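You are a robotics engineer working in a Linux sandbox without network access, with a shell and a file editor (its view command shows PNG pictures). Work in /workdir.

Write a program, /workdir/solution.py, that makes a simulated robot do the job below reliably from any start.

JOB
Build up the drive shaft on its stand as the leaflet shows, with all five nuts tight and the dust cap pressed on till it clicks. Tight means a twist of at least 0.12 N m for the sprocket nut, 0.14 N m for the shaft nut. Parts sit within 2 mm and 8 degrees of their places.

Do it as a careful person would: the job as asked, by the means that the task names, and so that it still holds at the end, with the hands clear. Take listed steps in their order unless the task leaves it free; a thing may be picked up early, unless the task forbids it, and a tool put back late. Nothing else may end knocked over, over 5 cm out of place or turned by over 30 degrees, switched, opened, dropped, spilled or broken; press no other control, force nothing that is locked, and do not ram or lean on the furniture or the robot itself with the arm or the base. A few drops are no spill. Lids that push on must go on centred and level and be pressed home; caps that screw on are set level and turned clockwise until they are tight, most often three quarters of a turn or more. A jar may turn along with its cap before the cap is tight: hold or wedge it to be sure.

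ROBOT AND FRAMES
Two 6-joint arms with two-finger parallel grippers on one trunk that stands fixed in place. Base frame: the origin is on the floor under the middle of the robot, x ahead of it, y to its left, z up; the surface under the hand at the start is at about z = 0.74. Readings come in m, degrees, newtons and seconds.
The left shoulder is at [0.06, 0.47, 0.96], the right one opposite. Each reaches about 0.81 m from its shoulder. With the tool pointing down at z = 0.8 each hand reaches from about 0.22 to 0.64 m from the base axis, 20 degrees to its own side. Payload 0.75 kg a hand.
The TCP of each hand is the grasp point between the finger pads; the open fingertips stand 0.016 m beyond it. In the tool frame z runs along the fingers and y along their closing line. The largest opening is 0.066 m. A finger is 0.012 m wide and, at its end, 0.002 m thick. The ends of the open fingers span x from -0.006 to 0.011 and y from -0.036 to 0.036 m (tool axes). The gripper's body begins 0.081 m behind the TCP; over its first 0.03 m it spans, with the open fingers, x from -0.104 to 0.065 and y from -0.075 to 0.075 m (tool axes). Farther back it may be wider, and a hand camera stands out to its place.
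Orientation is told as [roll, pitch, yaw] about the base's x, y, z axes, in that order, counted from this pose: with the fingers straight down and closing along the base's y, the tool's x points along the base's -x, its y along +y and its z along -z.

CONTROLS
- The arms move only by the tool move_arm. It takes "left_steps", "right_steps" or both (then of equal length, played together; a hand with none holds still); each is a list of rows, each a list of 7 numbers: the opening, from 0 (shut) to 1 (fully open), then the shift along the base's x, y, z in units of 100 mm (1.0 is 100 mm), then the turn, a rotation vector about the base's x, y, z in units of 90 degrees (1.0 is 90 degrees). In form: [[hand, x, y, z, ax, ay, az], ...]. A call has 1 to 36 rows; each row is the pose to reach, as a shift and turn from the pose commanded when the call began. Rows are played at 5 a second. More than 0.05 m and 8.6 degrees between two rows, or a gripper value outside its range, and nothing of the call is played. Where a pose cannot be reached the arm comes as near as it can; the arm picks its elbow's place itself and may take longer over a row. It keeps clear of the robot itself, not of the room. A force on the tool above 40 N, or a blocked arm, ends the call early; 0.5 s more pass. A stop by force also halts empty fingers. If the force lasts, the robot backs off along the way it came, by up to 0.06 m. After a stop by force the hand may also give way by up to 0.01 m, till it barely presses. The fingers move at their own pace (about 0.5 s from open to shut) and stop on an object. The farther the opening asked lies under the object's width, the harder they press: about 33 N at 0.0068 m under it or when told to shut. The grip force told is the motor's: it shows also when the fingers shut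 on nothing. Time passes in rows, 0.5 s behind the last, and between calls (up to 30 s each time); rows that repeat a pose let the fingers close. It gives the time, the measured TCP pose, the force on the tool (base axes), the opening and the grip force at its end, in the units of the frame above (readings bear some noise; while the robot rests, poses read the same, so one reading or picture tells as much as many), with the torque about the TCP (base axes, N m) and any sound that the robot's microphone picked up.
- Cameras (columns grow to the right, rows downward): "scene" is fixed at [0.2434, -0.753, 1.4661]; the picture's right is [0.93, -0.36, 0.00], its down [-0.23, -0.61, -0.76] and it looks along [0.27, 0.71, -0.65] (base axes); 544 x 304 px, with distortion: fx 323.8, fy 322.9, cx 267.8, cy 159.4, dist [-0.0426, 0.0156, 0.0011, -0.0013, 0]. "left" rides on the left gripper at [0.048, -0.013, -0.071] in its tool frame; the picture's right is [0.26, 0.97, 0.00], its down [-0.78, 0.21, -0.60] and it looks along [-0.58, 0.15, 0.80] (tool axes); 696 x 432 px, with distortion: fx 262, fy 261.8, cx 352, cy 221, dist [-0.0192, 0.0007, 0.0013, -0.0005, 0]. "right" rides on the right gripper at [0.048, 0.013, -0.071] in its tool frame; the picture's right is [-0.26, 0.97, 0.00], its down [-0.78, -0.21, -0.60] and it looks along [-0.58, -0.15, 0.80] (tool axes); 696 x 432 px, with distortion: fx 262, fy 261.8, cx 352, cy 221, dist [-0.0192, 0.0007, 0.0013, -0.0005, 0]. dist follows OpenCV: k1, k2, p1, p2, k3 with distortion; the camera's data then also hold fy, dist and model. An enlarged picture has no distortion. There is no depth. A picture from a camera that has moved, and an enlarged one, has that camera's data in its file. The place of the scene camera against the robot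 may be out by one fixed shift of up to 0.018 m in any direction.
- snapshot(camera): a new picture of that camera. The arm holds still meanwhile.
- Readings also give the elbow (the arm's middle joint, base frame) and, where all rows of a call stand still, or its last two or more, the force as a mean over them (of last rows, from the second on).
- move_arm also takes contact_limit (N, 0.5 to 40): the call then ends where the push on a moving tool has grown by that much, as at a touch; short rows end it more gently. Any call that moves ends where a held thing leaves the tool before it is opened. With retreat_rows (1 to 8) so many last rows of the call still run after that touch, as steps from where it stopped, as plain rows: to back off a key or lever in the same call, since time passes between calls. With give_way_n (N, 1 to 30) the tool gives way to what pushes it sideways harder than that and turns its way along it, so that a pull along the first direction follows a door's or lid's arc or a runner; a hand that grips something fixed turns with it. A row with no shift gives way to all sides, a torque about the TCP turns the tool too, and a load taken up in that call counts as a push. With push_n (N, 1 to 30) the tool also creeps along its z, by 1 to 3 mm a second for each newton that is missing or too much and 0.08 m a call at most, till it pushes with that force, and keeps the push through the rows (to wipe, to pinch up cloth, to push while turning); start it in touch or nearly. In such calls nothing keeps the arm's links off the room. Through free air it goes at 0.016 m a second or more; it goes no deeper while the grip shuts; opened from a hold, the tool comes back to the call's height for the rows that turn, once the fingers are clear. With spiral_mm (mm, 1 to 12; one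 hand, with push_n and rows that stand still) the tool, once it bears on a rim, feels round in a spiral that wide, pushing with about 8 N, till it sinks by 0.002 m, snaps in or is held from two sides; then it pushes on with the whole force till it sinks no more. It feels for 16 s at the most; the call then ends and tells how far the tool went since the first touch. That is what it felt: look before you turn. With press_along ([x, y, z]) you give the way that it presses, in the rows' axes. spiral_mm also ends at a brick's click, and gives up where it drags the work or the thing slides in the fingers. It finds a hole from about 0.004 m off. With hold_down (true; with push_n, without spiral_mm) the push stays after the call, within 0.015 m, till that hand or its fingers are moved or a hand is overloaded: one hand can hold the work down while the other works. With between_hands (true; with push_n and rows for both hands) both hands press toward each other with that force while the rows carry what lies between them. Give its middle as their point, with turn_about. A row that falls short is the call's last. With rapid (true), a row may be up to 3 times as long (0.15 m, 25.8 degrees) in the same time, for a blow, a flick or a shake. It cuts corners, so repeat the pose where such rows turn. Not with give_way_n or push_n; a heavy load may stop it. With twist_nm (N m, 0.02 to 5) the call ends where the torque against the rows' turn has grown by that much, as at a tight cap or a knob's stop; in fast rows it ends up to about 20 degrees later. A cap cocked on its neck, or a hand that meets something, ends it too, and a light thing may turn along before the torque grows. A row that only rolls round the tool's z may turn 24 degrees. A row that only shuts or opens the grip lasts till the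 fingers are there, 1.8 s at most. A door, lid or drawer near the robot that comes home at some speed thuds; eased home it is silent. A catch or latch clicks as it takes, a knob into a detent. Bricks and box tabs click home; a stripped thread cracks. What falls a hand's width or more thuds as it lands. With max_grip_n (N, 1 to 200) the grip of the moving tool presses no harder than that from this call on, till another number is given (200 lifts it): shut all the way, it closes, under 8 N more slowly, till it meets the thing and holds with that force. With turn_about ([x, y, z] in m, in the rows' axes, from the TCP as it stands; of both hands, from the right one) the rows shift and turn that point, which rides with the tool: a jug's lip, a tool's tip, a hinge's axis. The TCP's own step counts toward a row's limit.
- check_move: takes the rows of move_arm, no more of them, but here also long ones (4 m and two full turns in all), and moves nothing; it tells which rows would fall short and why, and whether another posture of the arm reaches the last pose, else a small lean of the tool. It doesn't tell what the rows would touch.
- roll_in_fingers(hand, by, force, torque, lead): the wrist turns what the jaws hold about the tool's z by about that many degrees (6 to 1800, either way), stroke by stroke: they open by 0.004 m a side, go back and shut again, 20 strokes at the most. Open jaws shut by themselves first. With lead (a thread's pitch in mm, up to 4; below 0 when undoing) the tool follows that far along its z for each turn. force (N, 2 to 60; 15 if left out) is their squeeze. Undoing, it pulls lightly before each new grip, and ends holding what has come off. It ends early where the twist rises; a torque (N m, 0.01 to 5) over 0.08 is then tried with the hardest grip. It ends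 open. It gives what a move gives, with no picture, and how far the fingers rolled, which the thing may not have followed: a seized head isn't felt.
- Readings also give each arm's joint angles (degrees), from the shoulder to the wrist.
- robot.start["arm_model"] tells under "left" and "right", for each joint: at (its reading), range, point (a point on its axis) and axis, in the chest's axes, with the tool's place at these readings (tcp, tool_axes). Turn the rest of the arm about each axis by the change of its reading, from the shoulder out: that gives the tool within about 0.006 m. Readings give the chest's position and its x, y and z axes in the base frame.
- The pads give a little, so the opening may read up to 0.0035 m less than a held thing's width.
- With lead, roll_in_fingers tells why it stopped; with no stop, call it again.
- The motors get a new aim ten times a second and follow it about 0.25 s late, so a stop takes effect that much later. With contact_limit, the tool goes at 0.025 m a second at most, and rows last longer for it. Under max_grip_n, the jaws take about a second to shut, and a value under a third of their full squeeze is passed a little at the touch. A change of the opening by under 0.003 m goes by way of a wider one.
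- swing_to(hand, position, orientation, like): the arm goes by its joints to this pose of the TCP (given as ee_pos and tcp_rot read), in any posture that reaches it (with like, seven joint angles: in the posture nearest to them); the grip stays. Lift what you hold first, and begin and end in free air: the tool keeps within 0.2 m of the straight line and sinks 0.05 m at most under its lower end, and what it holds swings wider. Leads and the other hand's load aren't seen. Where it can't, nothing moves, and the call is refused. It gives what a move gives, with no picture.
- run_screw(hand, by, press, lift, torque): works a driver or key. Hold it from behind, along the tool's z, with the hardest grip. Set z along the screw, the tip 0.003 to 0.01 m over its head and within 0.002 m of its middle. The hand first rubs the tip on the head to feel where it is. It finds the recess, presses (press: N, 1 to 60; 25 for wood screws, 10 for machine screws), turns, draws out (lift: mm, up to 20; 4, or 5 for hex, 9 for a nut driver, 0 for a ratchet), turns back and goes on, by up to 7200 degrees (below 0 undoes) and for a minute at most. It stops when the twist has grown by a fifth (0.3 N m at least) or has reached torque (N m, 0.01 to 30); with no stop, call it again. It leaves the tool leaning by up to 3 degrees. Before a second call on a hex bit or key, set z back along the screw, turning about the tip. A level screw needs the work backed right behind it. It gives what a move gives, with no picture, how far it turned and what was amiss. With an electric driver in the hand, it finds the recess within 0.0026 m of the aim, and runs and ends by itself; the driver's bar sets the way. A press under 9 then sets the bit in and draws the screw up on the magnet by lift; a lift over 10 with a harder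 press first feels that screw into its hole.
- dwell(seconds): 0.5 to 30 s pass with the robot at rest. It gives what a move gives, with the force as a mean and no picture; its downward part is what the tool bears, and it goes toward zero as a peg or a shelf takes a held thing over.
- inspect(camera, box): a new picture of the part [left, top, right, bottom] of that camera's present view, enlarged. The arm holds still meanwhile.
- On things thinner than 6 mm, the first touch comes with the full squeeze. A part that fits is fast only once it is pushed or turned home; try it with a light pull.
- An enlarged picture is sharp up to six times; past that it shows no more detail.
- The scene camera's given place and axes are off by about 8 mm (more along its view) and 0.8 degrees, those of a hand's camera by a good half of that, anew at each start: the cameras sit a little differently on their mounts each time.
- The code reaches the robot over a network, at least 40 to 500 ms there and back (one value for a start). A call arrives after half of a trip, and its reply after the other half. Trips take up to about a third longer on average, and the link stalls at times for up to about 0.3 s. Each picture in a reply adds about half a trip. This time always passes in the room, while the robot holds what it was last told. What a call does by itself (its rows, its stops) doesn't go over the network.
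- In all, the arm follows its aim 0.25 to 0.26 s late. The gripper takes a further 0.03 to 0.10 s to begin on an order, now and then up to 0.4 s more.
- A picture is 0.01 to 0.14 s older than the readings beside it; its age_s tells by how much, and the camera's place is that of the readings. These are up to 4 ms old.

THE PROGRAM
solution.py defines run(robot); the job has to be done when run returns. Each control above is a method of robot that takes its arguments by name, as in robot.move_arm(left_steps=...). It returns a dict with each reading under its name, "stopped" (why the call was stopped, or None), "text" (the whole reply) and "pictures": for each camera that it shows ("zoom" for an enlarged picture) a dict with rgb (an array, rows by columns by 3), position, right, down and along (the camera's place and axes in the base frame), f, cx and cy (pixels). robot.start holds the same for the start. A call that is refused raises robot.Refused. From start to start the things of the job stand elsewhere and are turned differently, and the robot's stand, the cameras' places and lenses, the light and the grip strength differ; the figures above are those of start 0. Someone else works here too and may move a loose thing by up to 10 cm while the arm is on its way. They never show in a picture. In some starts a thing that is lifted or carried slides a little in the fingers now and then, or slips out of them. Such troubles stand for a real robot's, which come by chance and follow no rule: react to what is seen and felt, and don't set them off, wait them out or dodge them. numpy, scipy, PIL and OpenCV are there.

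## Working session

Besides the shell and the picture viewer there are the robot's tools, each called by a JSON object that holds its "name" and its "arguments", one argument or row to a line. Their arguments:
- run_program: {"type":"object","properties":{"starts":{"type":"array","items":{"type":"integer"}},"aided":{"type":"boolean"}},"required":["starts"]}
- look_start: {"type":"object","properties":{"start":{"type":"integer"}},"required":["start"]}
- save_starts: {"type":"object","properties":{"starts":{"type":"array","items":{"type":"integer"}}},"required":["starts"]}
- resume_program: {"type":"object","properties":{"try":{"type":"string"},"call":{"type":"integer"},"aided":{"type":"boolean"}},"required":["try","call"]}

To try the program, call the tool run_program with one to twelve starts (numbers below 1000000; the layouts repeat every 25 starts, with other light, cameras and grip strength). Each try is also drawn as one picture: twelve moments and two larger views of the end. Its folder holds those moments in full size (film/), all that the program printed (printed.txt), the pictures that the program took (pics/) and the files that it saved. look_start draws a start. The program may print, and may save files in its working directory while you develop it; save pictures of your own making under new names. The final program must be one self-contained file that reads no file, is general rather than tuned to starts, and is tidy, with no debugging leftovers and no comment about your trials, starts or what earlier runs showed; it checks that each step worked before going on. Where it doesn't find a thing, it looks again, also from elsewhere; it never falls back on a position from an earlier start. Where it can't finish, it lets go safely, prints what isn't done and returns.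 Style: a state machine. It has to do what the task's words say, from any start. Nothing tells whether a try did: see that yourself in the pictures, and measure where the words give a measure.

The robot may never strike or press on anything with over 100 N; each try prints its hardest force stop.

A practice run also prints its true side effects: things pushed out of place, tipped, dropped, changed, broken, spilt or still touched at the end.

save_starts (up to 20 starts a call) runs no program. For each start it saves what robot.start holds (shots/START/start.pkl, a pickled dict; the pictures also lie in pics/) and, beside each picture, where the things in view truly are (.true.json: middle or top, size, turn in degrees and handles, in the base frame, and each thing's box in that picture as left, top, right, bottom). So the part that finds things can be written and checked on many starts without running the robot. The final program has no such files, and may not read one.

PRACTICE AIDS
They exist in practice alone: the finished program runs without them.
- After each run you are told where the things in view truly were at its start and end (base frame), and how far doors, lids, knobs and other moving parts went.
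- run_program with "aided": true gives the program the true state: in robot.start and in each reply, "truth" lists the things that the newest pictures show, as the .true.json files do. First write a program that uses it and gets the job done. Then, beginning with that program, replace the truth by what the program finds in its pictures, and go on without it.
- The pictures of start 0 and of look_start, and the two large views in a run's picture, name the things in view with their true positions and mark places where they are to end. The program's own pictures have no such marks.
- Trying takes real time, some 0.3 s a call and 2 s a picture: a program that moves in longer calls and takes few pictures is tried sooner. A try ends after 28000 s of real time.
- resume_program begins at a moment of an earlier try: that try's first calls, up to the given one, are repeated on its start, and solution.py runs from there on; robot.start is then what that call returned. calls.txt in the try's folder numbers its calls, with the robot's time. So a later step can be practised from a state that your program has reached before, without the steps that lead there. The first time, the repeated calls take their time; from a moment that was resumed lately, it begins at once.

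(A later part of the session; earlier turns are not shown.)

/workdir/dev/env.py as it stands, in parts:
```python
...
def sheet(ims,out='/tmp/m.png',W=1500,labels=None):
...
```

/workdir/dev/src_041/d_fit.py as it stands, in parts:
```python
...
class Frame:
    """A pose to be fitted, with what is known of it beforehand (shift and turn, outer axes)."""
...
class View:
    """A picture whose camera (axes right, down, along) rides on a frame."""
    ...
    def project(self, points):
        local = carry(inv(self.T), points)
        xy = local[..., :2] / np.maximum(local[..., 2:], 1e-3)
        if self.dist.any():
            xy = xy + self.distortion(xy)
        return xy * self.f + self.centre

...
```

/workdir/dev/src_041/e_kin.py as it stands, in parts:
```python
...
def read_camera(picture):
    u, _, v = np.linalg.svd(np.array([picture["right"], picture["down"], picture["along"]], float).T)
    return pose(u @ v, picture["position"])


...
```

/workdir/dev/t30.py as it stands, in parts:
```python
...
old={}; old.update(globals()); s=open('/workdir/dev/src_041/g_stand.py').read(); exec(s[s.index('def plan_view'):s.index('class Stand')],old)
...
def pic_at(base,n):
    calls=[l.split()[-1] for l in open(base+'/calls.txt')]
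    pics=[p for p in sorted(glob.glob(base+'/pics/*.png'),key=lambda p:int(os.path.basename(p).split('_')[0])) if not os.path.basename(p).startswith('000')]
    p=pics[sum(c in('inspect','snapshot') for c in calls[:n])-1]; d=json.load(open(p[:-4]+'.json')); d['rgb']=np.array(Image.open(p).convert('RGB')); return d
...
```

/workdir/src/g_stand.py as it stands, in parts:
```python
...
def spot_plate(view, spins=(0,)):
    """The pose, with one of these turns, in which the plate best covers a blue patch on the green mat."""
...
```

{"name": "run_program", "arguments": {
  "starts": [637273,746879,722119,994417,294012,606517,33743,414443,926806,608089]
}}

```text
start 637273: the program ran to its end; ended at 131 s after 124 calls; force stops 0; side effects: none; picture: runs/043_start637273/film.png
truly, at the start (base frame, m): ball bearing middle [0.313, 0.398, 0.757], turned 49.0 degrees; short spacer middle [0.268, -0.015, 0.746], turned 58.0 degrees; red disc hub middle [0.593, 0.264, 0.762], turned 97.0 degrees; brake disc middle [0.611, 0.45, 0.758], turned -44.0 degrees; clamp plate middle [0.38, 0.261, 0.757], turned -46.0 degrees; long spacer middle [0.291, 0.22, 0.762], turned -118.0 degrees; ball bearing middle [0.646, 0.17, 0.752], turned 179.0 degrees; short spacer middle [0.503, 0.337, 0.757], turned 102.0 degrees; blue sprocket hub middle [0.635, 0.008, 0.761], turned 73.0 degrees; chain sprocket middle [0.514, -0.275, 0.755], turned 178.0 degrees; shaft washer middle [0.34, -0.059, 0.76], turned -99.0 degrees; sprocket nut middle [0.451, -0.076, 0.763], turned -6.0 degrees; sprocket nut middle [0.492, -0.02, 0.763], turned -6.0 degrees; sprocket nut middle [0.405, 0.139, 0.763], turned 78.0 degrees; sprocket nut middle [0.559, -0.107, 0.763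], turned 161.0 degrees; shaft nut middle [0.343, 0.071, 0.756], turned -155.0 degrees
truly, at the end (base frame, m): ball bearing middle [0.313, 0.398, 0.757], turned 49.0 degrees; short spacer middle [0.268, -0.015, 0.746], turned 58.0 degrees; red disc hub middle [0.593, 0.264, 0.762], turned 97.0 degrees; brake disc middle [0.611, 0.45, 0.758], turned -44.0 degrees; clamp plate middle [0.38, 0.261, 0.757], turned -46.0 degrees; long spacer middle [0.291, 0.22, 0.762], turned -118.0 degrees; ball bearing middle [0.646, 0.17, 0.752], turned 179.0 degrees; short spacer middle [0.503, 0.337, 0.757], turned 102.0 degrees; blue sprocket hub middle [0.635, 0.008, 0.761], turned 73.0 degrees; chain sprocket middle [0.514, -0.275, 0.755], turned 178.0 degrees; shaft washer middle [0.34, -0.059, 0.76], turned -99.0 degrees; sprocket nut middle [0.451, -0.076, 0.763], turned -6.0 degrees; sprocket nut middle [0.492, -0.02, 0.763], turned -6.0 degrees; sprocket nut middle [0.405, 0.139, 0.763], turned 78.0 degrees; sprocket nut middle [0.559, -0.107, 0.763], turned 161.0 degrees; shaft nut middle [0.343, 0.071, 0.756], turned -155.0 degrees
Step 1: the right camera does not find the stand.
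Step 1: the right camera does not find the stand.
Step 1: the right camera does not find the stand.
Step 1: the right camera does not find the stand.
Step 1: the right camera does not find the stand.
Step 1: the right camera does not find the stand.
Step 1: the right camera does not find the stand.
Step 1: the right camera does not find the stand.
Step 1: the right camera does not find the stand.
Step 1: the right camera does not find the stand.
Step 1: the right camera does not find the stand.
Step 1: the right camera does not find the stand.
Step 1: the right camera does not find the stand.
Step 1: the right camera does not find the stand.
Step 1: the right camera does not find the stand.
Step 1: the right camera does not find the stand.
Step 1: the right camera does not find the stand.
Stopped, as the right camera does not find the stand. Not done: ball bearing, short spacer, red disc hub, brake disc, clamp plate, long spacer, ball bearing, short spacer, blue sprocket hub, chain sprocket, sprocket nut, sprocket nut, sprocket nut, sprocket nut, shaft washer, shaft nut, dust cap.

start 746879: the program ran to its end; ended at 1833 s after 1002 calls; force stops 0; side effects: none; picture: runs/043_start746879/film.png
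truly, at the start (base frame, m): ball bearing middle [0.425, 0.11, 0.757], turned 180.0 degrees; short spacer middle [0.384, -0.152, 0.757], turned -42.0 degrees; red disc hub middle [0.629, 0.172, 0.762], turned -169.0 degrees; brake disc middle [0.599, 0.306, 0.758], turned -24.0 degrees; clamp plate middle [0.634, -0.081, 0.755], turned -114.0 degrees; long spacer middle [0.413, 0.341, 0.753], turned 178.0 degrees; ball bearing middle [0.282, 0.27, 0.754], turned -94.0 degrees; short spacer middle [0.334, -0.035, 0.757], turned 72.0 degrees; blue sprocket hub middle [0.536, -0.21, 0.762], turned -172.0 degrees; chain sprocket middle [0.522, -0.373, 0.758], turned -29.0 degrees; shaft washer middle [0.34, -0.209, 0.76], turned -99.0 degrees; sprocket nut middle [0.336, -0.136, 0.763], turned 94.0 degrees; sprocket nut middle [0.488, 0.062, 0.763], turned 174.0 degrees; sprocket nut middle [0.277, -0.052, 0.752], turned 140.0 degrees; sprocket nut middle [0.275, -0.148, 0.752], turned -73.0 degrees; shaft nut middle [0.279, -0.186, 0.745], turned 117.0 degrees
truly, at the end (base frame, m): ball bearing middle [0.5, -0.037, 0.785], turned 150.0 degrees; short spacer middle [0.5, -0.038, 0.877], turned 8.0 degrees; red disc hub middle [0.5, -0.037, 0.814], turned 88.0 degrees; brake disc middle [0.5, -0.037, 0.817], turned -92.0 degrees; clamp plate middle [0.5, -0.038, 0.831], turned 138.0 degrees; long spacer middle [0.501, -0.038, 0.848], turned 118.0 degrees; ball bearing middle [0.5, -0.037, 0.865], turned 22.0 degrees; short spacer middle [0.5, -0.037, 0.797], turned 62.0 degrees; blue sprocket hub middle [0.5, -0.037, 0.894], turned -94.0 degrees; chain sprocket middle [0.501, -0.037, 0.897], turned 86.0 degrees; shaft washer middle [0.5, -0.038, 0.906], turned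 -78.0 degrees; sprocket nut middle [0.538, -0.04, 0.905], turned 9.0 degrees; sprocket nut middle [0.462, -0.035, 0.905], turned -140.0 degrees; sprocket nut middle [0.503, 0.001, 0.905], turned 17.0 degrees; sprocket nut middle [0.498, -0.075, 0.905], turned -172.0 degrees; shaft nut middle [0.5, -0.038, 0.912], turned -38.0 degrees
Step 1: the ball bearing is in its place.
Step 2: the short spacer is in its place.
Step 3: the red disc hub is in its place.
Step 4: the brake disc is in its place.
Step 5: the clamp plate is in its place.
Step 6: the long spacer is in its place.
Step 7: the ball bearing is in its place.
Step 8: the short spacer is in its place.
Step 9: the blue sprocket hub is in its place.
Step 10: the chain sprocket is in its place.
Step 11: the sprocket nut is tight.
Step 12: the sprocket nut is tight.
Step 13: the sprocket nut is tight.
Step 14: the sprocket nut is tight.
Step 15: the shaft washer is in its place.
Step 16: the shaft nut is tight.
Step 17: the dust cap is in its place.
The drive shaft is built up, its five nuts are tight and the dust cap has clicked home.

start 722119: the program ran to its end; ended at 1604 s after 950 calls; force stops 0; side effects: none; picture: runs/043_start722119/film.png
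truly, at the start (base frame, m): ball bearing middle [0.648, 0.307, 0.752], turned -74.0 degrees; short spacer middle [0.324, 0.06, 0.757], turned -124.0 degrees; red disc hub middle [0.376, 0.417, 0.762], turned 73.0 degrees; brake disc middle [0.524, 0.431, 0.758], turned -106.0 degrees; clamp plate middle [0.651, 0.182, 0.751], turned 86.0 degrees; long spacer middle [0.579, 0.259, 0.762], turned -51.0 degrees; ball bearing middle [0.284, 0.428, 0.755], turned -144.0 degrees; short spacer middle [0.359, 0.29, 0.757], turned 92.0 degrees; blue sprocket hub middle [0.589, -0.131, 0.762], turned 93.0 degrees; chain sprocket middle [0.499, -0.286, 0.754], turned 93.0 degrees; shaft washer middle [0.34, -0.059, 0.76], turned -99.0 degrees; sprocket nut middle [0.432, -0.135, 0.763], turned 160.0 degrees; sprocket nut middle [0.329, -0.225, 0.763], turned -81.0 degrees; sprocket nut middle [0.405, 0.185, 0.763], turned 1.0 degrees; sprocket nut middle [0.37, -0.138, 0.763], turned 84.0 degrees; shaft nut middle [0.367, 0.083, 0.756], turned 89.0 degrees
truly, at the end (base frame, m): ball bearing middle [0.501, 0.111, 0.785], turned -155.0 degrees; short spacer middle [0.5, 0.111, 0.797], turned -95.0 degrees; red disc hub middle [0.5, 0.111, 0.814], turned 91.0 degrees; brake disc middle [0.5, 0.111, 0.817], turned 91.0 degrees; clamp plate middle [0.5, 0.111, 0.831], turned 33.0 degrees; ball bearing middle [0.5, 0.111, 0.865], turned 6.0 degrees; short spacer middle [0.5, 0.111, 0.877], turned 138.0 degrees; blue sprocket hub middle [0.5, 0.111, 0.894], turned 86.0 degrees; chain sprocket middle [0.5, 0.111, 0.897], turned 86.0 degrees; shaft washer middle [0.501, 0.111, 0.907], turned -84.0 degrees; sprocket nut middle [0.503, 0.149, 0.905], turned -148.0 degrees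; sprocket nut middle [0.498, 0.073, 0.905], turned -162.0 degrees; sprocket nut middle [0.538, 0.109, 0.905], turned 48.0 degrees; sprocket nut middle [0.462, 0.113, 0.905], turned 110.0 degrees; shaft nut middle [0.5, 0.111, 0.913], turned -177.0 degrees; dust cap middle [0.5, 0.111, 0.921], turned -64.0 degrees
Step 1: the ball bearing is in its place.
Step 2: the short spacer is in its place.
Step 3: the left arm was stopped: stopped in row 8 (left hand): the held thing left the tool; the commanded pose is now the measured one.
Step 3: the red disc hub is in its place.
Step 4: the brake disc is in its place.
Step 5: the left arm was stopped: stopped in row 2 (left hand): the held thing left the tool; the commanded pose is now the measured one.
Step 5: the clamp plate is in its place.
Step 6: the long spacer is in its place.
Step 7: the ball bearing is in its place.
Step 8: the short spacer is in its place.
Step 9: the blue sprocket hub is in its place.
Step 10: the left arm was stopped: stopped in row 8 (left hand): the held thing left the tool; the commanded pose is now the measured one.
Step 10: the chain sprocket is in its place.
Step 11: the sprocket nut is tight.
Step 12: the sprocket nut is tight.
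Step 13: the sprocket nut is tight.
Step 14: the sprocket nut is tight.
Step 15: the shaft washer is in its place.
Step 16: the shaft nut is tight.
Step 17: the dust cap is in its place.
The drive shaft is built up, its five nuts are tight and the dust cap has clicked home.

start 994417: the program ran to its end; ended at 1837 s after 959 calls; force stops 0; side effects: none; picture: runs/043_start994417/film.png
truly, at the start (base frame, m): ball bearing middle [0.362, 0.154, 0.757], turned -174.0 degrees; short spacer middle [0.51, 0.277, 0.757], turned -160.0 degrees; red disc hub middle [0.625, 0.267, 0.762], turned -169.0 degrees; brake disc middle [0.521, 0.466, 0.758], turned 68.0 degrees; clamp plate middle [0.294, 0.17, 0.757], turned -7.0 degrees; ball bearing middle [0.474, 0.329, 0.757], turned 83.0 degrees; short spacer middle [0.305, 0.316, 0.757], turned -172.0 degrees; blue sprocket hub middle [0.55, -0.044, 0.762], turned -71.0 degrees; chain sprocket middle [0.625, -0.195, 0.758], turned 102.0 degrees; shaft washer middle [0.34, -0.059, 0.76], turned -99.0 degrees; sprocket nut middle [0.623, 0.045, 0.763], turned 141.0 degrees; sprocket nut middle [0.264, 0.042, 0.748], turned 99.0 degrees; sprocket nut middle [0.261, -0.181, 0.748], turned -91.0 degrees; sprocket nut middle [0.444, 0.006, 0.763], turned 95.0 degrees; shaft nut middle [0.267, -0.045, 0.745], turned -92.0 degrees; dust cap middle [0.336, -0.275, 0.751], turned -178.0 degrees
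truly, at the end (base frame, m): ball bearing middle [0.5, 0.111, 0.785], turned 55.0 degrees; red disc hub middle [0.499, 0.111, 0.814], turned 90.0 degrees; brake disc middle [0.499, 0.112, 0.817], turned 0.0 degrees; clamp plate middle [0.5, 0.111, 0.831], turned 44.0 degrees; long spacer middle [0.5, 0.111, 0.848], turned -138.0 degrees; ball bearing middle [0.499, 0.111, 0.865], turned 121.0 degrees; short spacer middle [0.499, 0.111, 0.877], turned -92.0 degrees; blue sprocket hub middle [0.5, 0.111, 0.894], turned -92.0 degrees; chain sprocket middle [0.5, 0.111, 0.897], turned 87.0 degrees; shaft washer middle [0.499, 0.112, 0.906], turned -36.0 degrees; sprocket nut middle [0.462, 0.112, 0.905], turned 110.0 degrees; sprocket nut middle [0.501, 0.149, 0.905], turned 174.0 degrees; sprocket nut middle [0.499, 0.073, 0.905], turned 58.0 degrees; sprocket nut middle [0.538, 0.11, 0.905], turned 47.0 degrees; shaft nut middle [0.5, 0.111, 0.913], turned 61.0 degrees; dust cap middle [0.5, 0.111, 0.921], turned 106.0 degrees
Step 1: the ball bearing is in its place.
Step 2: the short spacer is in its place.
Step 3: the red disc hub is in its place.
Step 4: the brake disc is in its place.
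Step 5: the clamp plate is in its place.
Step 6: the long spacer is in its place.
Step 7: the ball bearing is in its place.
Step 8: the short spacer is in its place.
Step 9: the blue sprocket hub is in its place.
Step 10: the chain sprocket is not where it was.
Step 10: the chain sprocket is in its place.
Step 11: the sprocket nut is tight.
Step 12: the sprocket nut is tight.
Step 13: the left arm cannot draw back.
Step 13: the left arm cannot draw back.
Step 13: the sprocket nut is tight.
Step 14: the sprocket nut is tight.
Step 15: the shaft washer is in its place.
Step 16: the shaft nut is tight.
Step 17: the dust cap is in its place.
The drive shaft is built up, its five nuts are tight and the dust cap has clicked home.

start 294012: the program ran to its end; ended at 2205 s after 1166 calls; force stops 0; side effects: none; picture: runs/043_start294012/film.png
truly, at the start (base frame, m): ball bearing middle [0.689, 0.207, 0.753], turned -109.0 degrees; short spacer middle [0.517, 0.169, 0.757], turned -178.0 degrees; red disc hub middle [0.595, 0.211, 0.762], turned -66.0 degrees; brake disc middle [0.67, 0.346, 0.758], turned 82.0 degrees; clamp plate middle [0.473, 0.362, 0.757], turned 47.0 degrees; long spacer middle [0.315, 0.246, 0.751], turned 140.0 degrees; ball bearing middle [0.399, 0.078, 0.757], turned 178.0 degrees; short spacer middle [0.356, 0.313, 0.757], turned -122.0 degrees; blue sprocket hub middle [0.566, -0.086, 0.762], turned -98.0 degrees; chain sprocket middle [0.559, -0.314, 0.756], turned 180.0 degrees; shaft washer middle [0.39, -0.109, 0.76], turned -99.0 degrees; sprocket nut middle [0.318, -0.225, 0.749], turned -178.0 degrees; sprocket nut middle [0.443, -0.089, 0.763], turned 102.0 degrees; sprocket nut middle [0.636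, -0.201, 0.763], turned -22.0 degrees; sprocket nut middle [0.447, -0.32, 0.752], turned 130.0 degrees; shaft nut middle [0.446, -0.141, 0.756], turned -6.0 degrees
truly, at the end (base frame, m): ball bearing middle [0.546, 0.06, 0.865], turned -105.0 degrees; short spacer middle [0.546, 0.06, 0.797], turned -171.0 degrees; red disc hub middle [0.546, 0.06, 0.814], turned -92.0 degrees; brake disc middle [0.546, 0.06, 0.817], turned -2.0 degrees; clamp plate middle [0.546, 0.06, 0.831], turned 124.0 degrees; long spacer middle [0.546, 0.06, 0.848], turned -123.0 degrees; ball bearing middle [0.546, 0.06, 0.785], turned 65.0 degrees; short spacer middle [0.546, 0.06, 0.877], turned -87.0 degrees; blue sprocket hub middle [0.546, 0.06, 0.894], turned -96.0 degrees; chain sprocket middle [0.546, 0.06, 0.897], turned -95.0 degrees; shaft washer middle [0.546, 0.059, 0.907], turned -169.0 degrees; sprocket nut middle [0.542, 0.022, 0.905], turned 107.0 degrees; sprocket nut middle [0.584, 0.056, 0.905], turned 104.0 degrees; sprocket nut middle [0.508, 0.064, 0.905], turned -47.0 degrees; sprocket nut middle [0.55, 0.098, 0.905], turned 171.0 degrees; dust cap middle [0.546, 0.06, 0.921], turned -168.0 degrees
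Step 1: the ball bearing is in its place.
Step 2: the short spacer is in its place.
Step 3: the red disc hub is in its place.
Step 4: the brake disc is in its place.
Step 5: the clamp plate is in its place.
Step 6: the long spacer is in its place.
Step 7: the ball bearing is in its place.
Step 8: the short spacer is in its place.
Step 9: the blue sprocket hub is in its place.
Step 10: the chain sprocket is in its place.
Step 11: the sprocket nut is tight.
Step 12: the sprocket nut is tight.
Step 13: the sprocket nut is tight.
Step 14: the sprocket nut is tight.
Step 15: the shaft washer is in its place.
Step 16: the shaft nut is tight.
Step 17: the dust cap sticks on its way down.
Step 17: the dust cap sticks on its way down.
Step 17: the dust cap is in its place.
The drive shaft is built up, its five nuts are tight and the dust cap has clicked home.

start 606517: the program ran to its end; ended at 1926 s after 953 calls; force stops 0; side effects: none; picture: runs/043_start606517/film.png
truly, at the start (base frame, m): ball bearing middle [0.362, 0.154, 0.757], turned -174.0 degrees; short spacer middle [0.51, 0.277, 0.757], turned -160.0 degrees; red disc hub middle [0.625, 0.267, 0.762], turned -169.0 degrees; brake disc middle [0.521, 0.466, 0.758], turned 68.0 degrees; clamp plate middle [0.294, 0.17, 0.757], turned -7.0 degrees; long spacer middle [0.6, 0.136, 0.762], turned -148.0 degrees; ball bearing middle [0.474, 0.329, 0.757], turned 83.0 degrees; short spacer middle [0.305, 0.316, 0.757], turned -172.0 degrees; blue sprocket hub middle [0.55, -0.044, 0.762], turned -71.0 degrees; chain sprocket middle [0.625, -0.195, 0.758], turned 102.0 degrees; shaft washer middle [0.34, -0.059, 0.76], turned -99.0 degrees; sprocket nut middle [0.623, 0.045,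 0.763], turned 141.0 degrees; sprocket nut middle [0.264, 0.042, 0.748], turned 99.0 degrees; sprocket nut middle [0.261, -0.181, 0.748], turned -91.0 degrees; sprocket nut middle [0.444, 0.006, 0.763], turned 95.0 degrees; shaft nut middle [0.267, -0.045, 0.745], turned -92.0 degrees
truly, at the end (base frame, m): ball bearing middle [0.501, 0.111, 0.785], turned 55.0 degrees; short spacer middle [0.5, 0.111, 0.797], turned -160.0 degrees; red disc hub middle [0.5, 0.111, 0.814], turned 89.0 degrees; brake disc middle [0.5, 0.11, 0.817], turned -1.0 degrees; clamp plate middle [0.5, 0.111, 0.831], turned 46.0 degrees; long spacer middle [0.5, 0.111, 0.848], turned -138.0 degrees; ball bearing middle [0.5, 0.111, 0.865], turned 119.0 degrees; short spacer middle [0.5, 0.11, 0.877], turned -88.0 degrees; blue sprocket hub middle [0.5, 0.111, 0.894], turned -94.0 degrees; chain sprocket middle [0.5, 0.111, 0.897], turned 86.0 degrees; shaft washer middle [0.5, 0.111, 0.906], turned -62.0 degrees; sprocket nut middle [0.538, 0.108, 0.905], turned -132.0 degrees; sprocket nut middle [0.503, 0.148, 0.905], turned -126.0 degrees; sprocket nut middle [0.498, 0.073, 0.905], turned 0.0 degrees; sprocket nut middle [0.462, 0.113, 0.905], turned 52.0 degrees; shaft nut middle [0.5, 0.111, 0.912], turned 18.0 degrees
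Step 1: the ball bearing is in its place.
Step 2: the short spacer is in its place.
Step 3: no clear way for the left arm.
Step 3: no clear way for the left arm.
Step 3: no clear way for the left arm.
Step 3: the red disc hub is in its place.
Step 4: the brake disc is in its place.
Step 5: the clamp plate is in its place.
Step 6: the long spacer is in its place.
Step 7: the ball bearing is in its place.
Step 8: the short spacer is in its place.
Step 9: the blue sprocket hub is in its place.
Step 10: the chain sprocket is in its place.
Step 11: the sprocket nut is tight.
Step 12: the sprocket nut is tight.
Step 13: the sprocket nut has shifted in the fingers.
Step 13: the sprocket nut is tight.
Step 14: the sprocket nut is not seen on its seat.
Step 14: the sprocket nut is tight.
Step 15: the shaft washer is in its place.
Step 16: the shaft nut is tight.
Step 17: the dust cap is in its place.
The drive shaft is built up, its five nuts are tight and the dust cap has clicked home.

start 33743: the program ran to its end; ended at 2282 s after 1100 calls; force stops 0; side effects: none; picture: runs/043_start33743/film.png
truly, at the start (base frame, m): ball bearing middle [0.333, 0.321, 0.757], turned -144.0 degrees; short spacer middle [0.423, 0.244, 0.757], turned 47.0 degrees; red disc hub middle [0.552, 0.145, 0.762], turned 176.0 degrees; brake disc middle [0.568, 0.364, 0.758], turned 6.0 degrees; clamp plate middle [0.313, 0.203, 0.757], turned -77.0 degrees; long spacer middle [0.647, 0.169, 0.751], turned 89.0 degrees; ball bearing middle [0.297, 0.121, 0.757], turned -172.0 degrees; short spacer middle [0.348, 0.396, 0.746], turned 133.0 degrees; blue sprocket hub middle [0.55, -0.144, 0.762], turned -71.0 degrees; chain sprocket middle [0.438, -0.333,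 0.758], turned -45.0 degrees; shaft washer middle [0.34, -0.159, 0.76], turned -99.0 degrees; sprocket nut middle [0.276, -0.155, 0.752], turned 87.0 degrees; sprocket nut middle [0.271, -0.095, 0.752], turned -86.0 degrees; sprocket nut middle [0.377, 0.023, 0.763], turned -41.0 degrees; sprocket nut middle [0.317, -0.285, 0.763], turned -88.0 degrees; shaft nut middle [0.41, -0.044, 0.756], turned 158.0 degrees
truly, at the end (base frame, m): ball bearing middle [0.5, 0.012, 0.865], turned 121.0 degrees; short spacer middle [0.499, 0.012, 0.797], turned -4.0 degrees; red disc hub middle [0.5, 0.012, 0.814], turned 92.0 degrees; brake disc middle [0.499, 0.011, 0.817], turned 2.0 degrees; clamp plate middle [0.499, 0.012, 0.831], turned 33.0 degrees; long spacer middle [0.5, 0.012, 0.848], turned 66.0 degrees; ball bearing middle [0.5, 0.012, 0.785], turned 167.0 degrees; short spacer middle [0.5, 0.012, 0.877], turned 21.0 degrees; blue sprocket hub middle [0.5, 0.012, 0.894], turned -94.0 degrees; chain sprocket middle [0.5, 0.012, 0.897], turned -94.0 degrees; shaft washer middle [0.5, 0.012, 0.906], turned -76.0 degrees; sprocket nut middle [0.497, -0.026, 0.905], turned -43.0 degrees; sprocket nut middle [0.462, 0.014, 0.905], turned -9.0 degrees; sprocket nut middle [0.537, 0.01, 0.905], turned -75.0 degrees; sprocket nut middle [0.502, 0.05, 0.905], turned -163.0 degrees; shaft nut middle [0.5, 0.012, 0.912], turned -160.0 degrees
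Step 1: the ball bearing is in its place.
Step 2: the short spacer is in its place.
Step 3: the red disc hub is in its place.
Step 4: the brake disc is in its place.
Step 5: the clamp plate is in its place.
Step 6: the long spacer is in its place.
Step 7: the ball bearing is in its place.
Step 8: the short spacer is in its place.
Step 9: the blue sprocket hub is in its place.
Step 10: the chain sprocket is in its place.
Step 11: the sprocket nut is tight.
Step 12: the sprocket nut is tight.
Step 13: the sprocket nut is tight.
Step 14: the sprocket nut is tight.
Step 15: the shaft washer is in its place.
Step 16: the shaft nut is tight.
Step 17: the dust cap is in its place.
The drive shaft is built up, its five nuts are tight and the dust cap has clicked home.

start 414443: the program ran to its end; ended at 1946 s after 1067 calls; force stops 0; side effects: none; picture: runs/043_start414443/film.png
truly, at the start (base frame, m): ball bearing middle [0.333, 0.321, 0.757], turned -144.0 degrees; short spacer middle [0.423, 0.244, 0.757], turned 47.0 degrees; red disc hub middle [0.552, 0.145, 0.762], turned 176.0 degrees; brake disc middle [0.568, 0.364, 0.758], turned 6.0 degrees; clamp plate middle [0.313, 0.203, 0.757], turned -77.0 degrees; long spacer middle [0.647, 0.169, 0.751], turned 89.0 degrees; ball bearing middle [0.297, 0.121, 0.757], turned -172.0 degrees; short spacer middle [0.348, 0.396, 0.746], turned 133.0 degrees; blue sprocket hub middle [0.55, -0.144, 0.762], turned -71.0 degrees; chain sprocket middle [0.438, -0.333, 0.758], turned -45.0 degrees; shaft washer middle [0.34, -0.159, 0.76], turned -99.0 degrees; sprocket nut middle [0.276, -0.155, 0.752], turned 87.0 degrees; sprocket nut middle [0.271, -0.095, 0.752], turned -86.0 degrees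; sprocket nut middle [0.377, 0.023, 0.763], turned -41.0 degrees; sprocket nut middle [0.317, -0.285, 0.763], turned -88.0 degrees; shaft nut middle [0.41, -0.044, 0.756], turned 158.0 degrees
truly, at the end (base frame, m): ball bearing middle [0.499, 0.014, 0.865], turned 120.0 degrees; short spacer middle [0.498, 0.014, 0.797], turned -55.0 degrees; red disc hub middle [0.498, 0.015, 0.814], turned 86.0 degrees; brake disc middle [0.498, 0.015, 0.817], turned -94.0 degrees; clamp plate middle [0.499, 0.014, 0.831], turned 26.0 degrees; long spacer middle [0.499, 0.014, 0.848], turned 65.0 degrees; ball bearing middle [0.499, 0.014, 0.785], turned 166.0 degrees; short spacer middle [0.499, 0.015, 0.877], turned 17.0 degrees; blue sprocket hub middle [0.499, 0.015, 0.894], turned -94.0 degrees; chain sprocket middle [0.499, 0.015, 0.897], turned -94.0 degrees; shaft washer middle [0.498, 0.014, 0.907], turned -68.0 degrees; sprocket nut middle [0.496, -0.023, 0.905], turned -45.0 degrees; sprocket nut middle [0.461, 0.017, 0.905], turned -9.0 degrees; sprocket nut middle [0.536, 0.012, 0.905], turned -76.0 degrees; sprocket nut middle [0.501, 0.052, 0.905], turned -161.0 degrees; dust cap middle [0.498, 0.014, 0.921], turned 64.0 degrees
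Step 1: the ball bearing is in its place.
Step 2: the short spacer is in its place.
Step 3: the red disc hub is not where it was.
Step 3: the red disc hub is in its place.
Step 4: the brake disc is in its place.
Step 5: the clamp plate is in its place.
Step 6: the long spacer is in its place.
Step 7: the ball bearing is in its place.
Step 8: the short spacer is in its place.
Step 9: the blue sprocket hub is in its place.
Step 10: the chain sprocket is in its place.
Step 11: the sprocket nut is tight.
Step 12: the sprocket nut is tight.
Step 13: the sprocket nut is tight.
Step 14: the sprocket nut is tight.
Step 15: the shaft washer is in its place.
Step 16: the shaft nut is tight.
Step 17: the dust cap is in its place.
The drive shaft is built up, its five nuts are tight and the dust cap has clicked home.

start 926806: the program ran to its end; ended at 1718 s after 1019 calls; force stops 0; side effects: none; picture: runs/043_start926806/film.png
truly, at the start (base frame, m): ball bearing middle [0.372, 0.174, 0.757], turned -96.0 degrees; short spacer middle [0.31, 0.296, 0.757], turned -169.0 degrees; red disc hub middle [0.645, 0.099, 0.759], turned 119.0 degrees; brake disc middle [0.566, 0.321, 0.758], turned 178.0 degrees; clamp plate middle [0.335, -0.083, 0.757], turned -60.0 degrees; long spacer middle [0.268, 0.133, 0.751], turned 127.0 degrees; ball bearing middle [0.376, 0.349, 0.757], turned -86.0 degrees; short spacer middle [0.281, 0.181, 0.752], turned 96.0 degrees; blue sprocket hub middle [0.557, -0.175, 0.762], turned 119.0 degrees; chain sprocket middle [0.543, -0.345, 0.758], turned 8.0 degrees; shaft washer middle [0.34, -0.159, 0.76], turned -99.0 degrees; sprocket nut middle [0.366, -0.312, 0.763], turned -115.0 degrees; sprocket nut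 middle [0.464, -0.151, 0.763], turned -172.0 degrees; sprocket nut middle [0.393, -0.389, 0.752], turned -50.0 degrees; sprocket nut middle [0.312, -0.307, 0.763], turned -174.0 degrees; shaft nut middle [0.299, -0.003, 0.756], turned -98.0 degrees
truly, at the end (base frame, m): ball bearing middle [0.5, 0.011, 0.865], turned -160.0 degrees; short spacer middle [0.5, 0.011, 0.877], turned -122.0 degrees; red disc hub middle [0.499, 0.012, 0.814], turned 90.0 degrees; brake disc middle [0.5, 0.012, 0.817], turned 180.0 degrees; clamp plate middle [0.5, 0.011, 0.831], turned -51.0 degrees; long spacer middle [0.5, 0.011, 0.848], turned -125.0 degrees; ball bearing middle [0.499, 0.012, 0.785], turned 33.0 degrees; short spacer middle [0.499, 0.012, 0.797], turned -101.0 degrees; blue sprocket hub middle [0.499, 0.011, 0.894], turned 86.0 degrees; chain sprocket middle [0.5, 0.011, 0.897], turned 86.0 degrees; shaft washer middle [0.499, 0.012, 0.907], turned -108.0 degrees; sprocket nut middle [0.462, 0.014, 0.905], turned -163.0 degrees; sprocket nut middle [0.537, 0.009, 0.905], turned 130.0 degrees; sprocket nut middle [0.502, 0.049, 0.905], turned 72.0 degrees; sprocket nut middle [0.497, -0.026, 0.905], turned 125.0 degrees; shaft nut middle [0.499, 0.012, 0.913], turned -131.0 degrees
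Step 1: the ball bearing is in its place.
Step 2: the short spacer is in its place.
Step 3: the red disc hub is in its place.
Step 4: the brake disc is in its place.
Step 5: the clamp plate is in its place.
Step 6: the long spacer is in its place.
Step 7: the ball bearing is in its place.
Step 8: the short spacer is in its place.
Step 9: the blue sprocket hub is in its place.
Step 10: the chain sprocket is in its place.
Step 11: the sprocket nut is tight.
Step 12: the sprocket nut is tight.
Step 13: the sprocket nut is tight.
Step 14: the sprocket nut is tight.
Step 15: the shaft washer is in its place.
Step 16: the shaft nut is tight.
Step 17: the dust cap is in its place.
The drive shaft is built up, its five nuts are tight and the dust cap has clicked home.

start 608089: the program ran to its end; ended at 2466 s after 1254 calls; force stops 0; side effects: none; picture: runs/043_start608089/film.png
truly, at the start (base frame, m): ball bearing middle [0.497, 0.449, 0.746], turned 122.0 degrees; short spacer middle [0.283, -0.119, 0.753], turned -123.0 degrees; red disc hub middle [0.568, -0.149, 0.762], turned -150.0 degrees; brake disc middle [0.524, 0.324, 0.758], turned 19.0 degrees; clamp plate middle [0.421, 0.184, 0.757], turned -90.0 degrees; long spacer middle [0.352, 0.284, 0.762], turned 154.0 degrees; ball bearing middle [0.341, 0.035, 0.757], turned 173.0 degrees; short spacer middle [0.645, 0.268, 0.752], turned 85.0 degrees; blue sprocket hub middle [0.301, -0.313, 0.762], turned -177.0 degrees; chain sprocket middle [0.572, -0.365, 0.756], turned 88.0 degrees; shaft washer middle [0.34, -0.159, 0.76], turned -99.0 degrees; sprocket nut middle [0.342, -0.067, 0.763], turned -135.0 degrees; sprocket nut middle [0.616, 0.074, 0.763], turned 129.0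 degrees; sprocket nut middle [0.648, -0.138, 0.752], turned 113.0 degrees; sprocket nut middle [0.426, -0.375, 0.752], turned 164.0 degrees; shaft nut middle [0.384, -0.047, 0.756], turned -59.0 degrees
truly, at the end (base frame, m): ball bearing middle [0.499, 0.011, 0.865], turned 9.0 degrees; short spacer middle [0.499, 0.011, 0.797], turned 138.0 degrees; red disc hub middle [0.499, 0.011, 0.814], turned -90.0 degrees; brake disc middle [0.499, 0.011, 0.817], turned -90.0 degrees; clamp plate middle [0.499, 0.011, 0.831], turned 145.0 degrees; long spacer middle [0.499, 0.011, 0.848], turned 52.0 degrees; ball bearing middle [0.499, 0.011, 0.785], turned 37.0 degrees; blue sprocket hub middle [0.499, 0.011, 0.894], turned 87.0 degrees; chain sprocket middle [0.499, 0.011, 0.897], turned 177.0 degrees; shaft washer middle [0.499, 0.011, 0.907], turned -28.0 degrees; sprocket nut middle [0.537, 0.009, 0.905], turned 133.0 degrees; sprocket nut middle [0.497, -0.027, 0.905], turned -162.0 degrees; sprocket nut middle [0.461, 0.013, 0.905], turned 138.0 degrees; sprocket nut middle [0.501, 0.049, 0.905], turned 132.0 degrees; dust cap middle [0.499, 0.011, 0.921], turned 124.0 degrees
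Step 1: the ball bearing is in its place.
Step 2: the short spacer is in its place.
Step 3: the red disc hub is in its place.
Step 4: the brake disc is in its place.
Step 5: the clamp plate is in its place.
Step 6: the long spacer is in its place.
Step 7: the ball bearing has slipped from the fingers.
Step 7: the ball bearing is in its place.
Step 8: the short spacer is in its place.
Step 9: the blue sprocket hub is in its place.
Step 10: the chain sprocket is in its place.
Step 11: no clear way for the left arm.
Step 11: the sprocket nut is tight.
Step 12: the sprocket nut is tight.
Step 13: the sprocket nut has slipped from the fingers.
Step 13: the sprocket nut is tight.
Step 14: the left arm was stopped: stopped in row 9 (left hand): the held thing left the tool; the commanded pose is now the measured one.
Step 14: the sprocket nut is not where it was.
Step 14: the sprocket nut is tight.
Step 15: the shaft washer is in its place.
Step 16: the shaft nut is tight.
Step 17: the dust cap is in its place.
The drive shaft is built up, its five nuts are tight and the dust cap has clicked home.
```

```bash
cd /workdir; cat > /tmp/t34.py <<'EOF'
exec(open('/workdir/dev/t30.py').read().split('def one')[0])
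base='/workdir/runs/043_start637273'; calls=[l.split()[-1] for l in open(base+'/calls.txt')]; ims=[]; labs=[]
for n in [k+1 for k,c in enumerate(calls) if c=='snapshot'][:5]:
    pic=pic_at(base,n); v=View(pic,Frame(read_camera(pic)),np.eye(4))
    light=np.log(cv2.GaussianBlur(v.rgb.astype(np.float32),(0,0),0.8)+8); t=light[...,::2]-light[...,1:2]
    new=t[(t.sum(2)<-0.28)&(t.max(2)<0)]; o=t[(t[...,0]<-0.13)&(t[...,1]<-0.04)]
    a,b=old['spot_plate'](v)[:3,3],spot_plate(v)[:3,3]
    print(n,a[:2].round(3).tolist(),b[:2].round(3).tolist(),len(new),np.median(new,0).round(2).tolist() if len(new) else None,len(o),np.median(o,0).round(2).tolist() if len(o) else None)
    im=v.rgb.copy()
    for p,c in ((a,(255,0,0)),(b,(255,255,0))): cv2.circle(im,tuple(int(x) for x in v.project(p)),6,c,2)
    ims.append(im); labs.append(n)
sheet(ims[:4],labels=labs,W=1400)
fs=[sorted(glob.glob(d+'/film/*.png'))[-1] for d in sorted(glob.glob('/workdir/runs/043_start*')) if '637273' not in d]
sheet([np.array(Image.open(f).convert('RGB').crop((170,100,430,330)).resize((494,437),Image.BICUBIC)) for f in fs],'/tmp/ends.png',1500,[f.split('/')[3][9:] for f in fs])
EOF
OMP_NUM_THREADS=1 timeout 60 python3 /tmp/t34.py
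```

```text
10 [0.466, 0.102] [0.466, 0.102] 68404 [-0.3700000047683716, -0.10000000149011612] 67386 [-0.3700000047683716, -0.10000000149011612]
23 [0.502, 0.09] [0.502, 0.09] 46657 [-0.2800000011920929, -0.1599999964237213] 46288 [-0.2800000011920929, -0.1599999964237213]
25 [0.502, 0.086] [0.498, 0.086] 38837 [-0.27000001072883606, -0.1599999964237213] 38435 [-0.2800000011920929, -0.1599999964237213]
27 [0.506, 0.098] [0.506, 0.098] 57838 [-0.2800000011920929, -0.1599999964237213] 57219 [-0.2800000011920929, -0.1599999964237213]
29 [0.502, 0.09] [0.502, 0.09] 48373 [-0.2800000011920929, -0.1599999964237213] 48007 [-0.2800000011920929, -0.1599999964237213]
```

View /tmp/m.png

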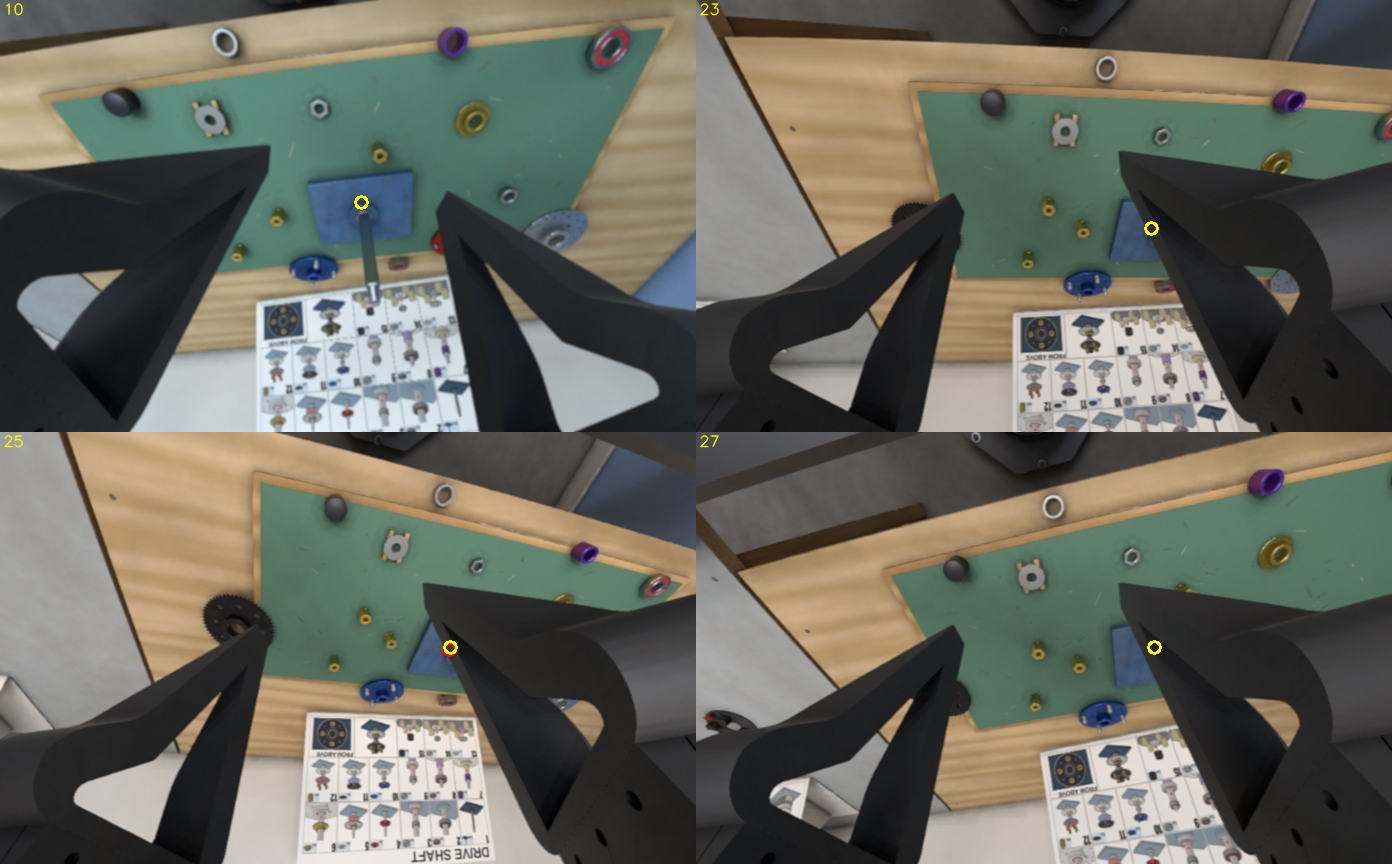

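View /tmp/ends.png

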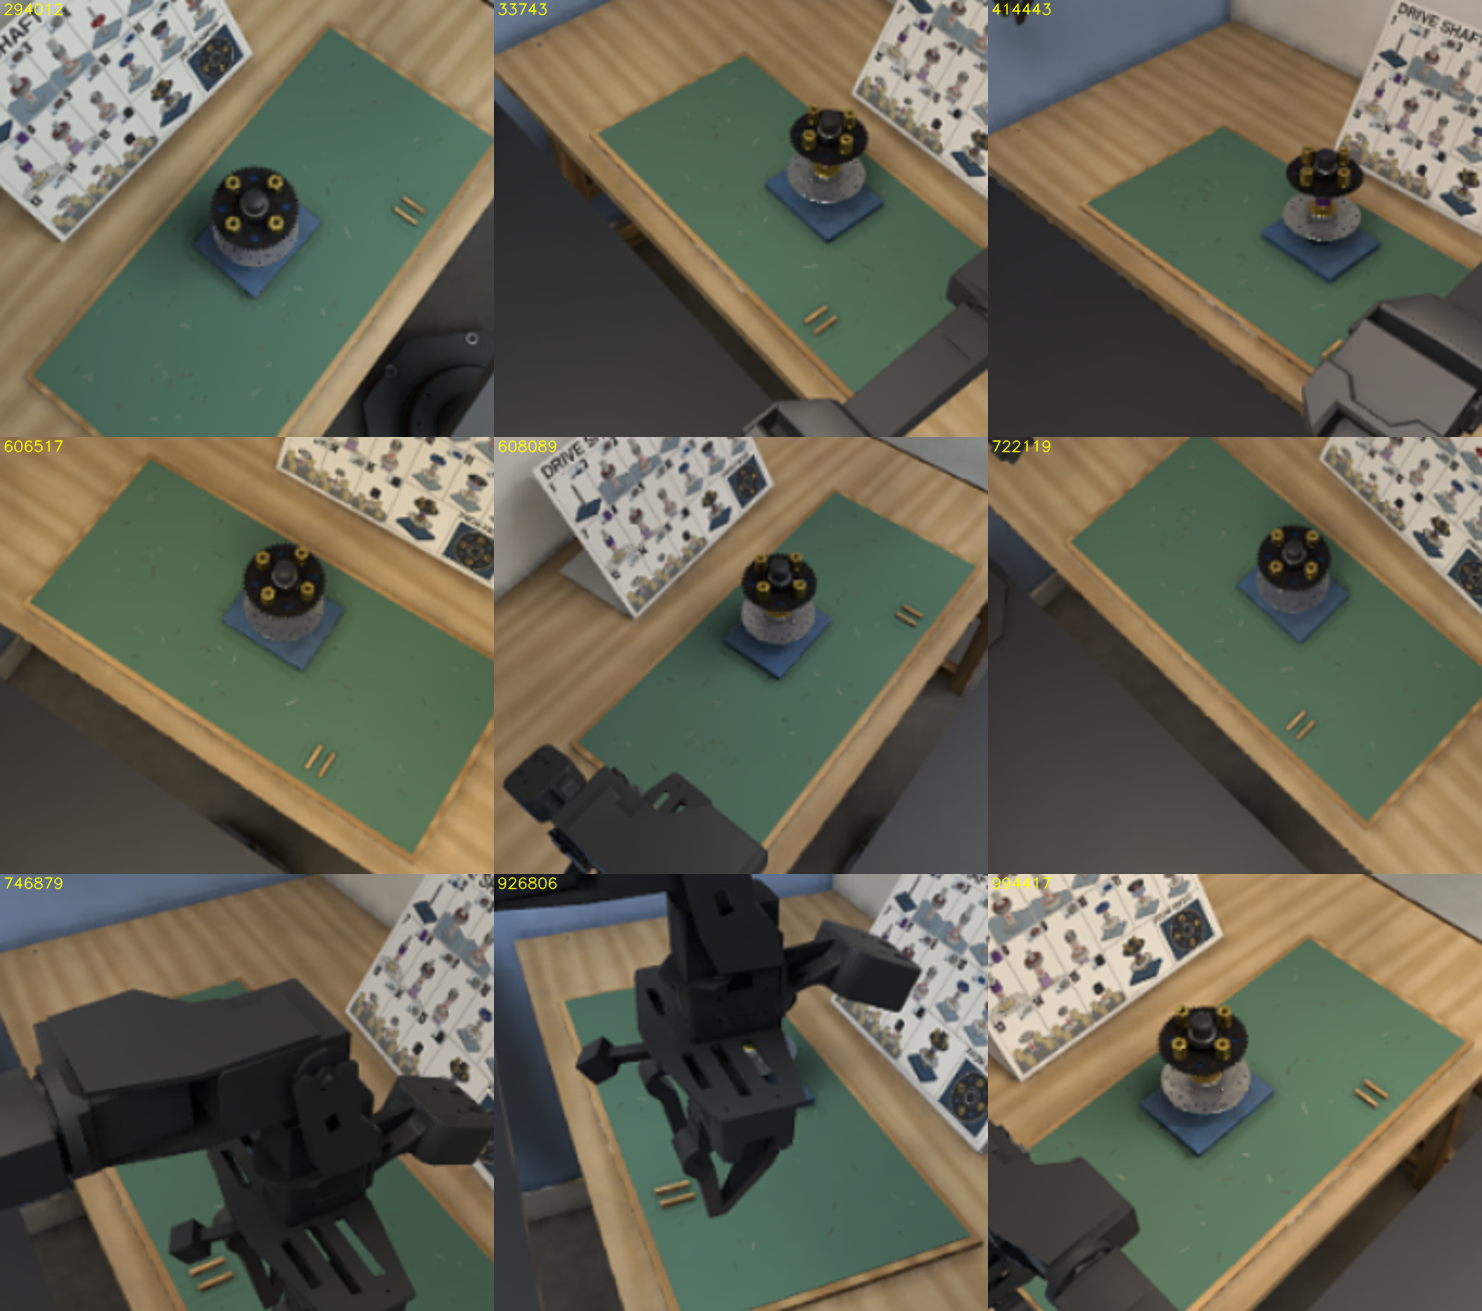

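```bash
cd /workdir; grep -n "OUTLOOKS\|^GAUGING\|^PARK" src/*.py; grep -n "def own_side" -A8 src/*.py; grep -n "def sweep" -A12 src/f_arm.py; cat > /tmp/t35.py <<'EOF'
exec(open('/workdir/dev/env.py').read())
ims=[]
for s in (746879,926806):
    ps=sorted(glob.glob(f'/workdir/runs/043_start{s}/pics/*.png'),key=lambda p:int(os.path.basename(p).split('_')[0]))
    im=Image.open(ps[-1]).convert('RGB').rotate(180); im.thumbnail((600,500)); ims.append(np.array(im))
sheet(ims,labels=[746879,926806])
EOF
python3 /tmp/t35.py
```

```text
src/i_cell.py:51:OUTLOOKS = [(0.30, 0.10, 1.0, -20, 0), (0.30, 0.16, 1.03, -30, 5), (0.28, 0.04, 1.0, -5, 0)]
src/i_cell.py:52:GAUGING = [(-65, 30, 0.21, 0, 0), (-80, 15, 0.32, -10, 20), (-50, 45, 0.28, -60, 0),
src/i_cell.py:140:PARKING = (0.29, 0.47, 1.05, 0, 0)
src/i_cell.py:166:    for outlook in OUTLOOKS:
src/i_cell.py:143:def own_side(arm, x, y, z, azimuth, lean):
src/i_cell.py-144-    """A pose given for the left hand (angles in degrees), mirrored for the right one."""
src/i_cell.py-145-    side = SIDES[arm.hand]
src/i_cell.py-146-    return hand_pose([x, y * side, z], azimuth * side * DEG, lean * DEG)
src/i_cell.py-147-
src/i_cell.py-148-
src/i_cell.py-149-def gauging_pose(arm, stand, azimuth, dip, distance, roll, raised):
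src/i_cell.py-150-    side = SIDES[arm.hand]
src/i_cell.py-151-    return viewing_pose(arm, stand.point(0.07), azimuth * side * DEG, dip * DEG, distance, roll * side * DEG, raised * DEG)
157:    def sweep(self, corners):
158-        """The joint angles along turns of all joints from corner to corner."""
159-        path, start = [], self.q
160-        for q in corners:
161-            size = difference(chain(self.hand, q)[0], chain(self.hand, start)[0])
162-            rows = max(norm(size[:3]) / 0.04, norm(size[3:]) / (8 * DEG), np.abs(q - start).max() / (12 * DEG))
163-            path += [start + share * (q - start) for share in eased(rows)]
164-            start = q
165-        return path
166-
167-    def move(self, T, pace=0.012, learn=True):
168-        self.follow(self.straight(T, pace), learn)
169-
```

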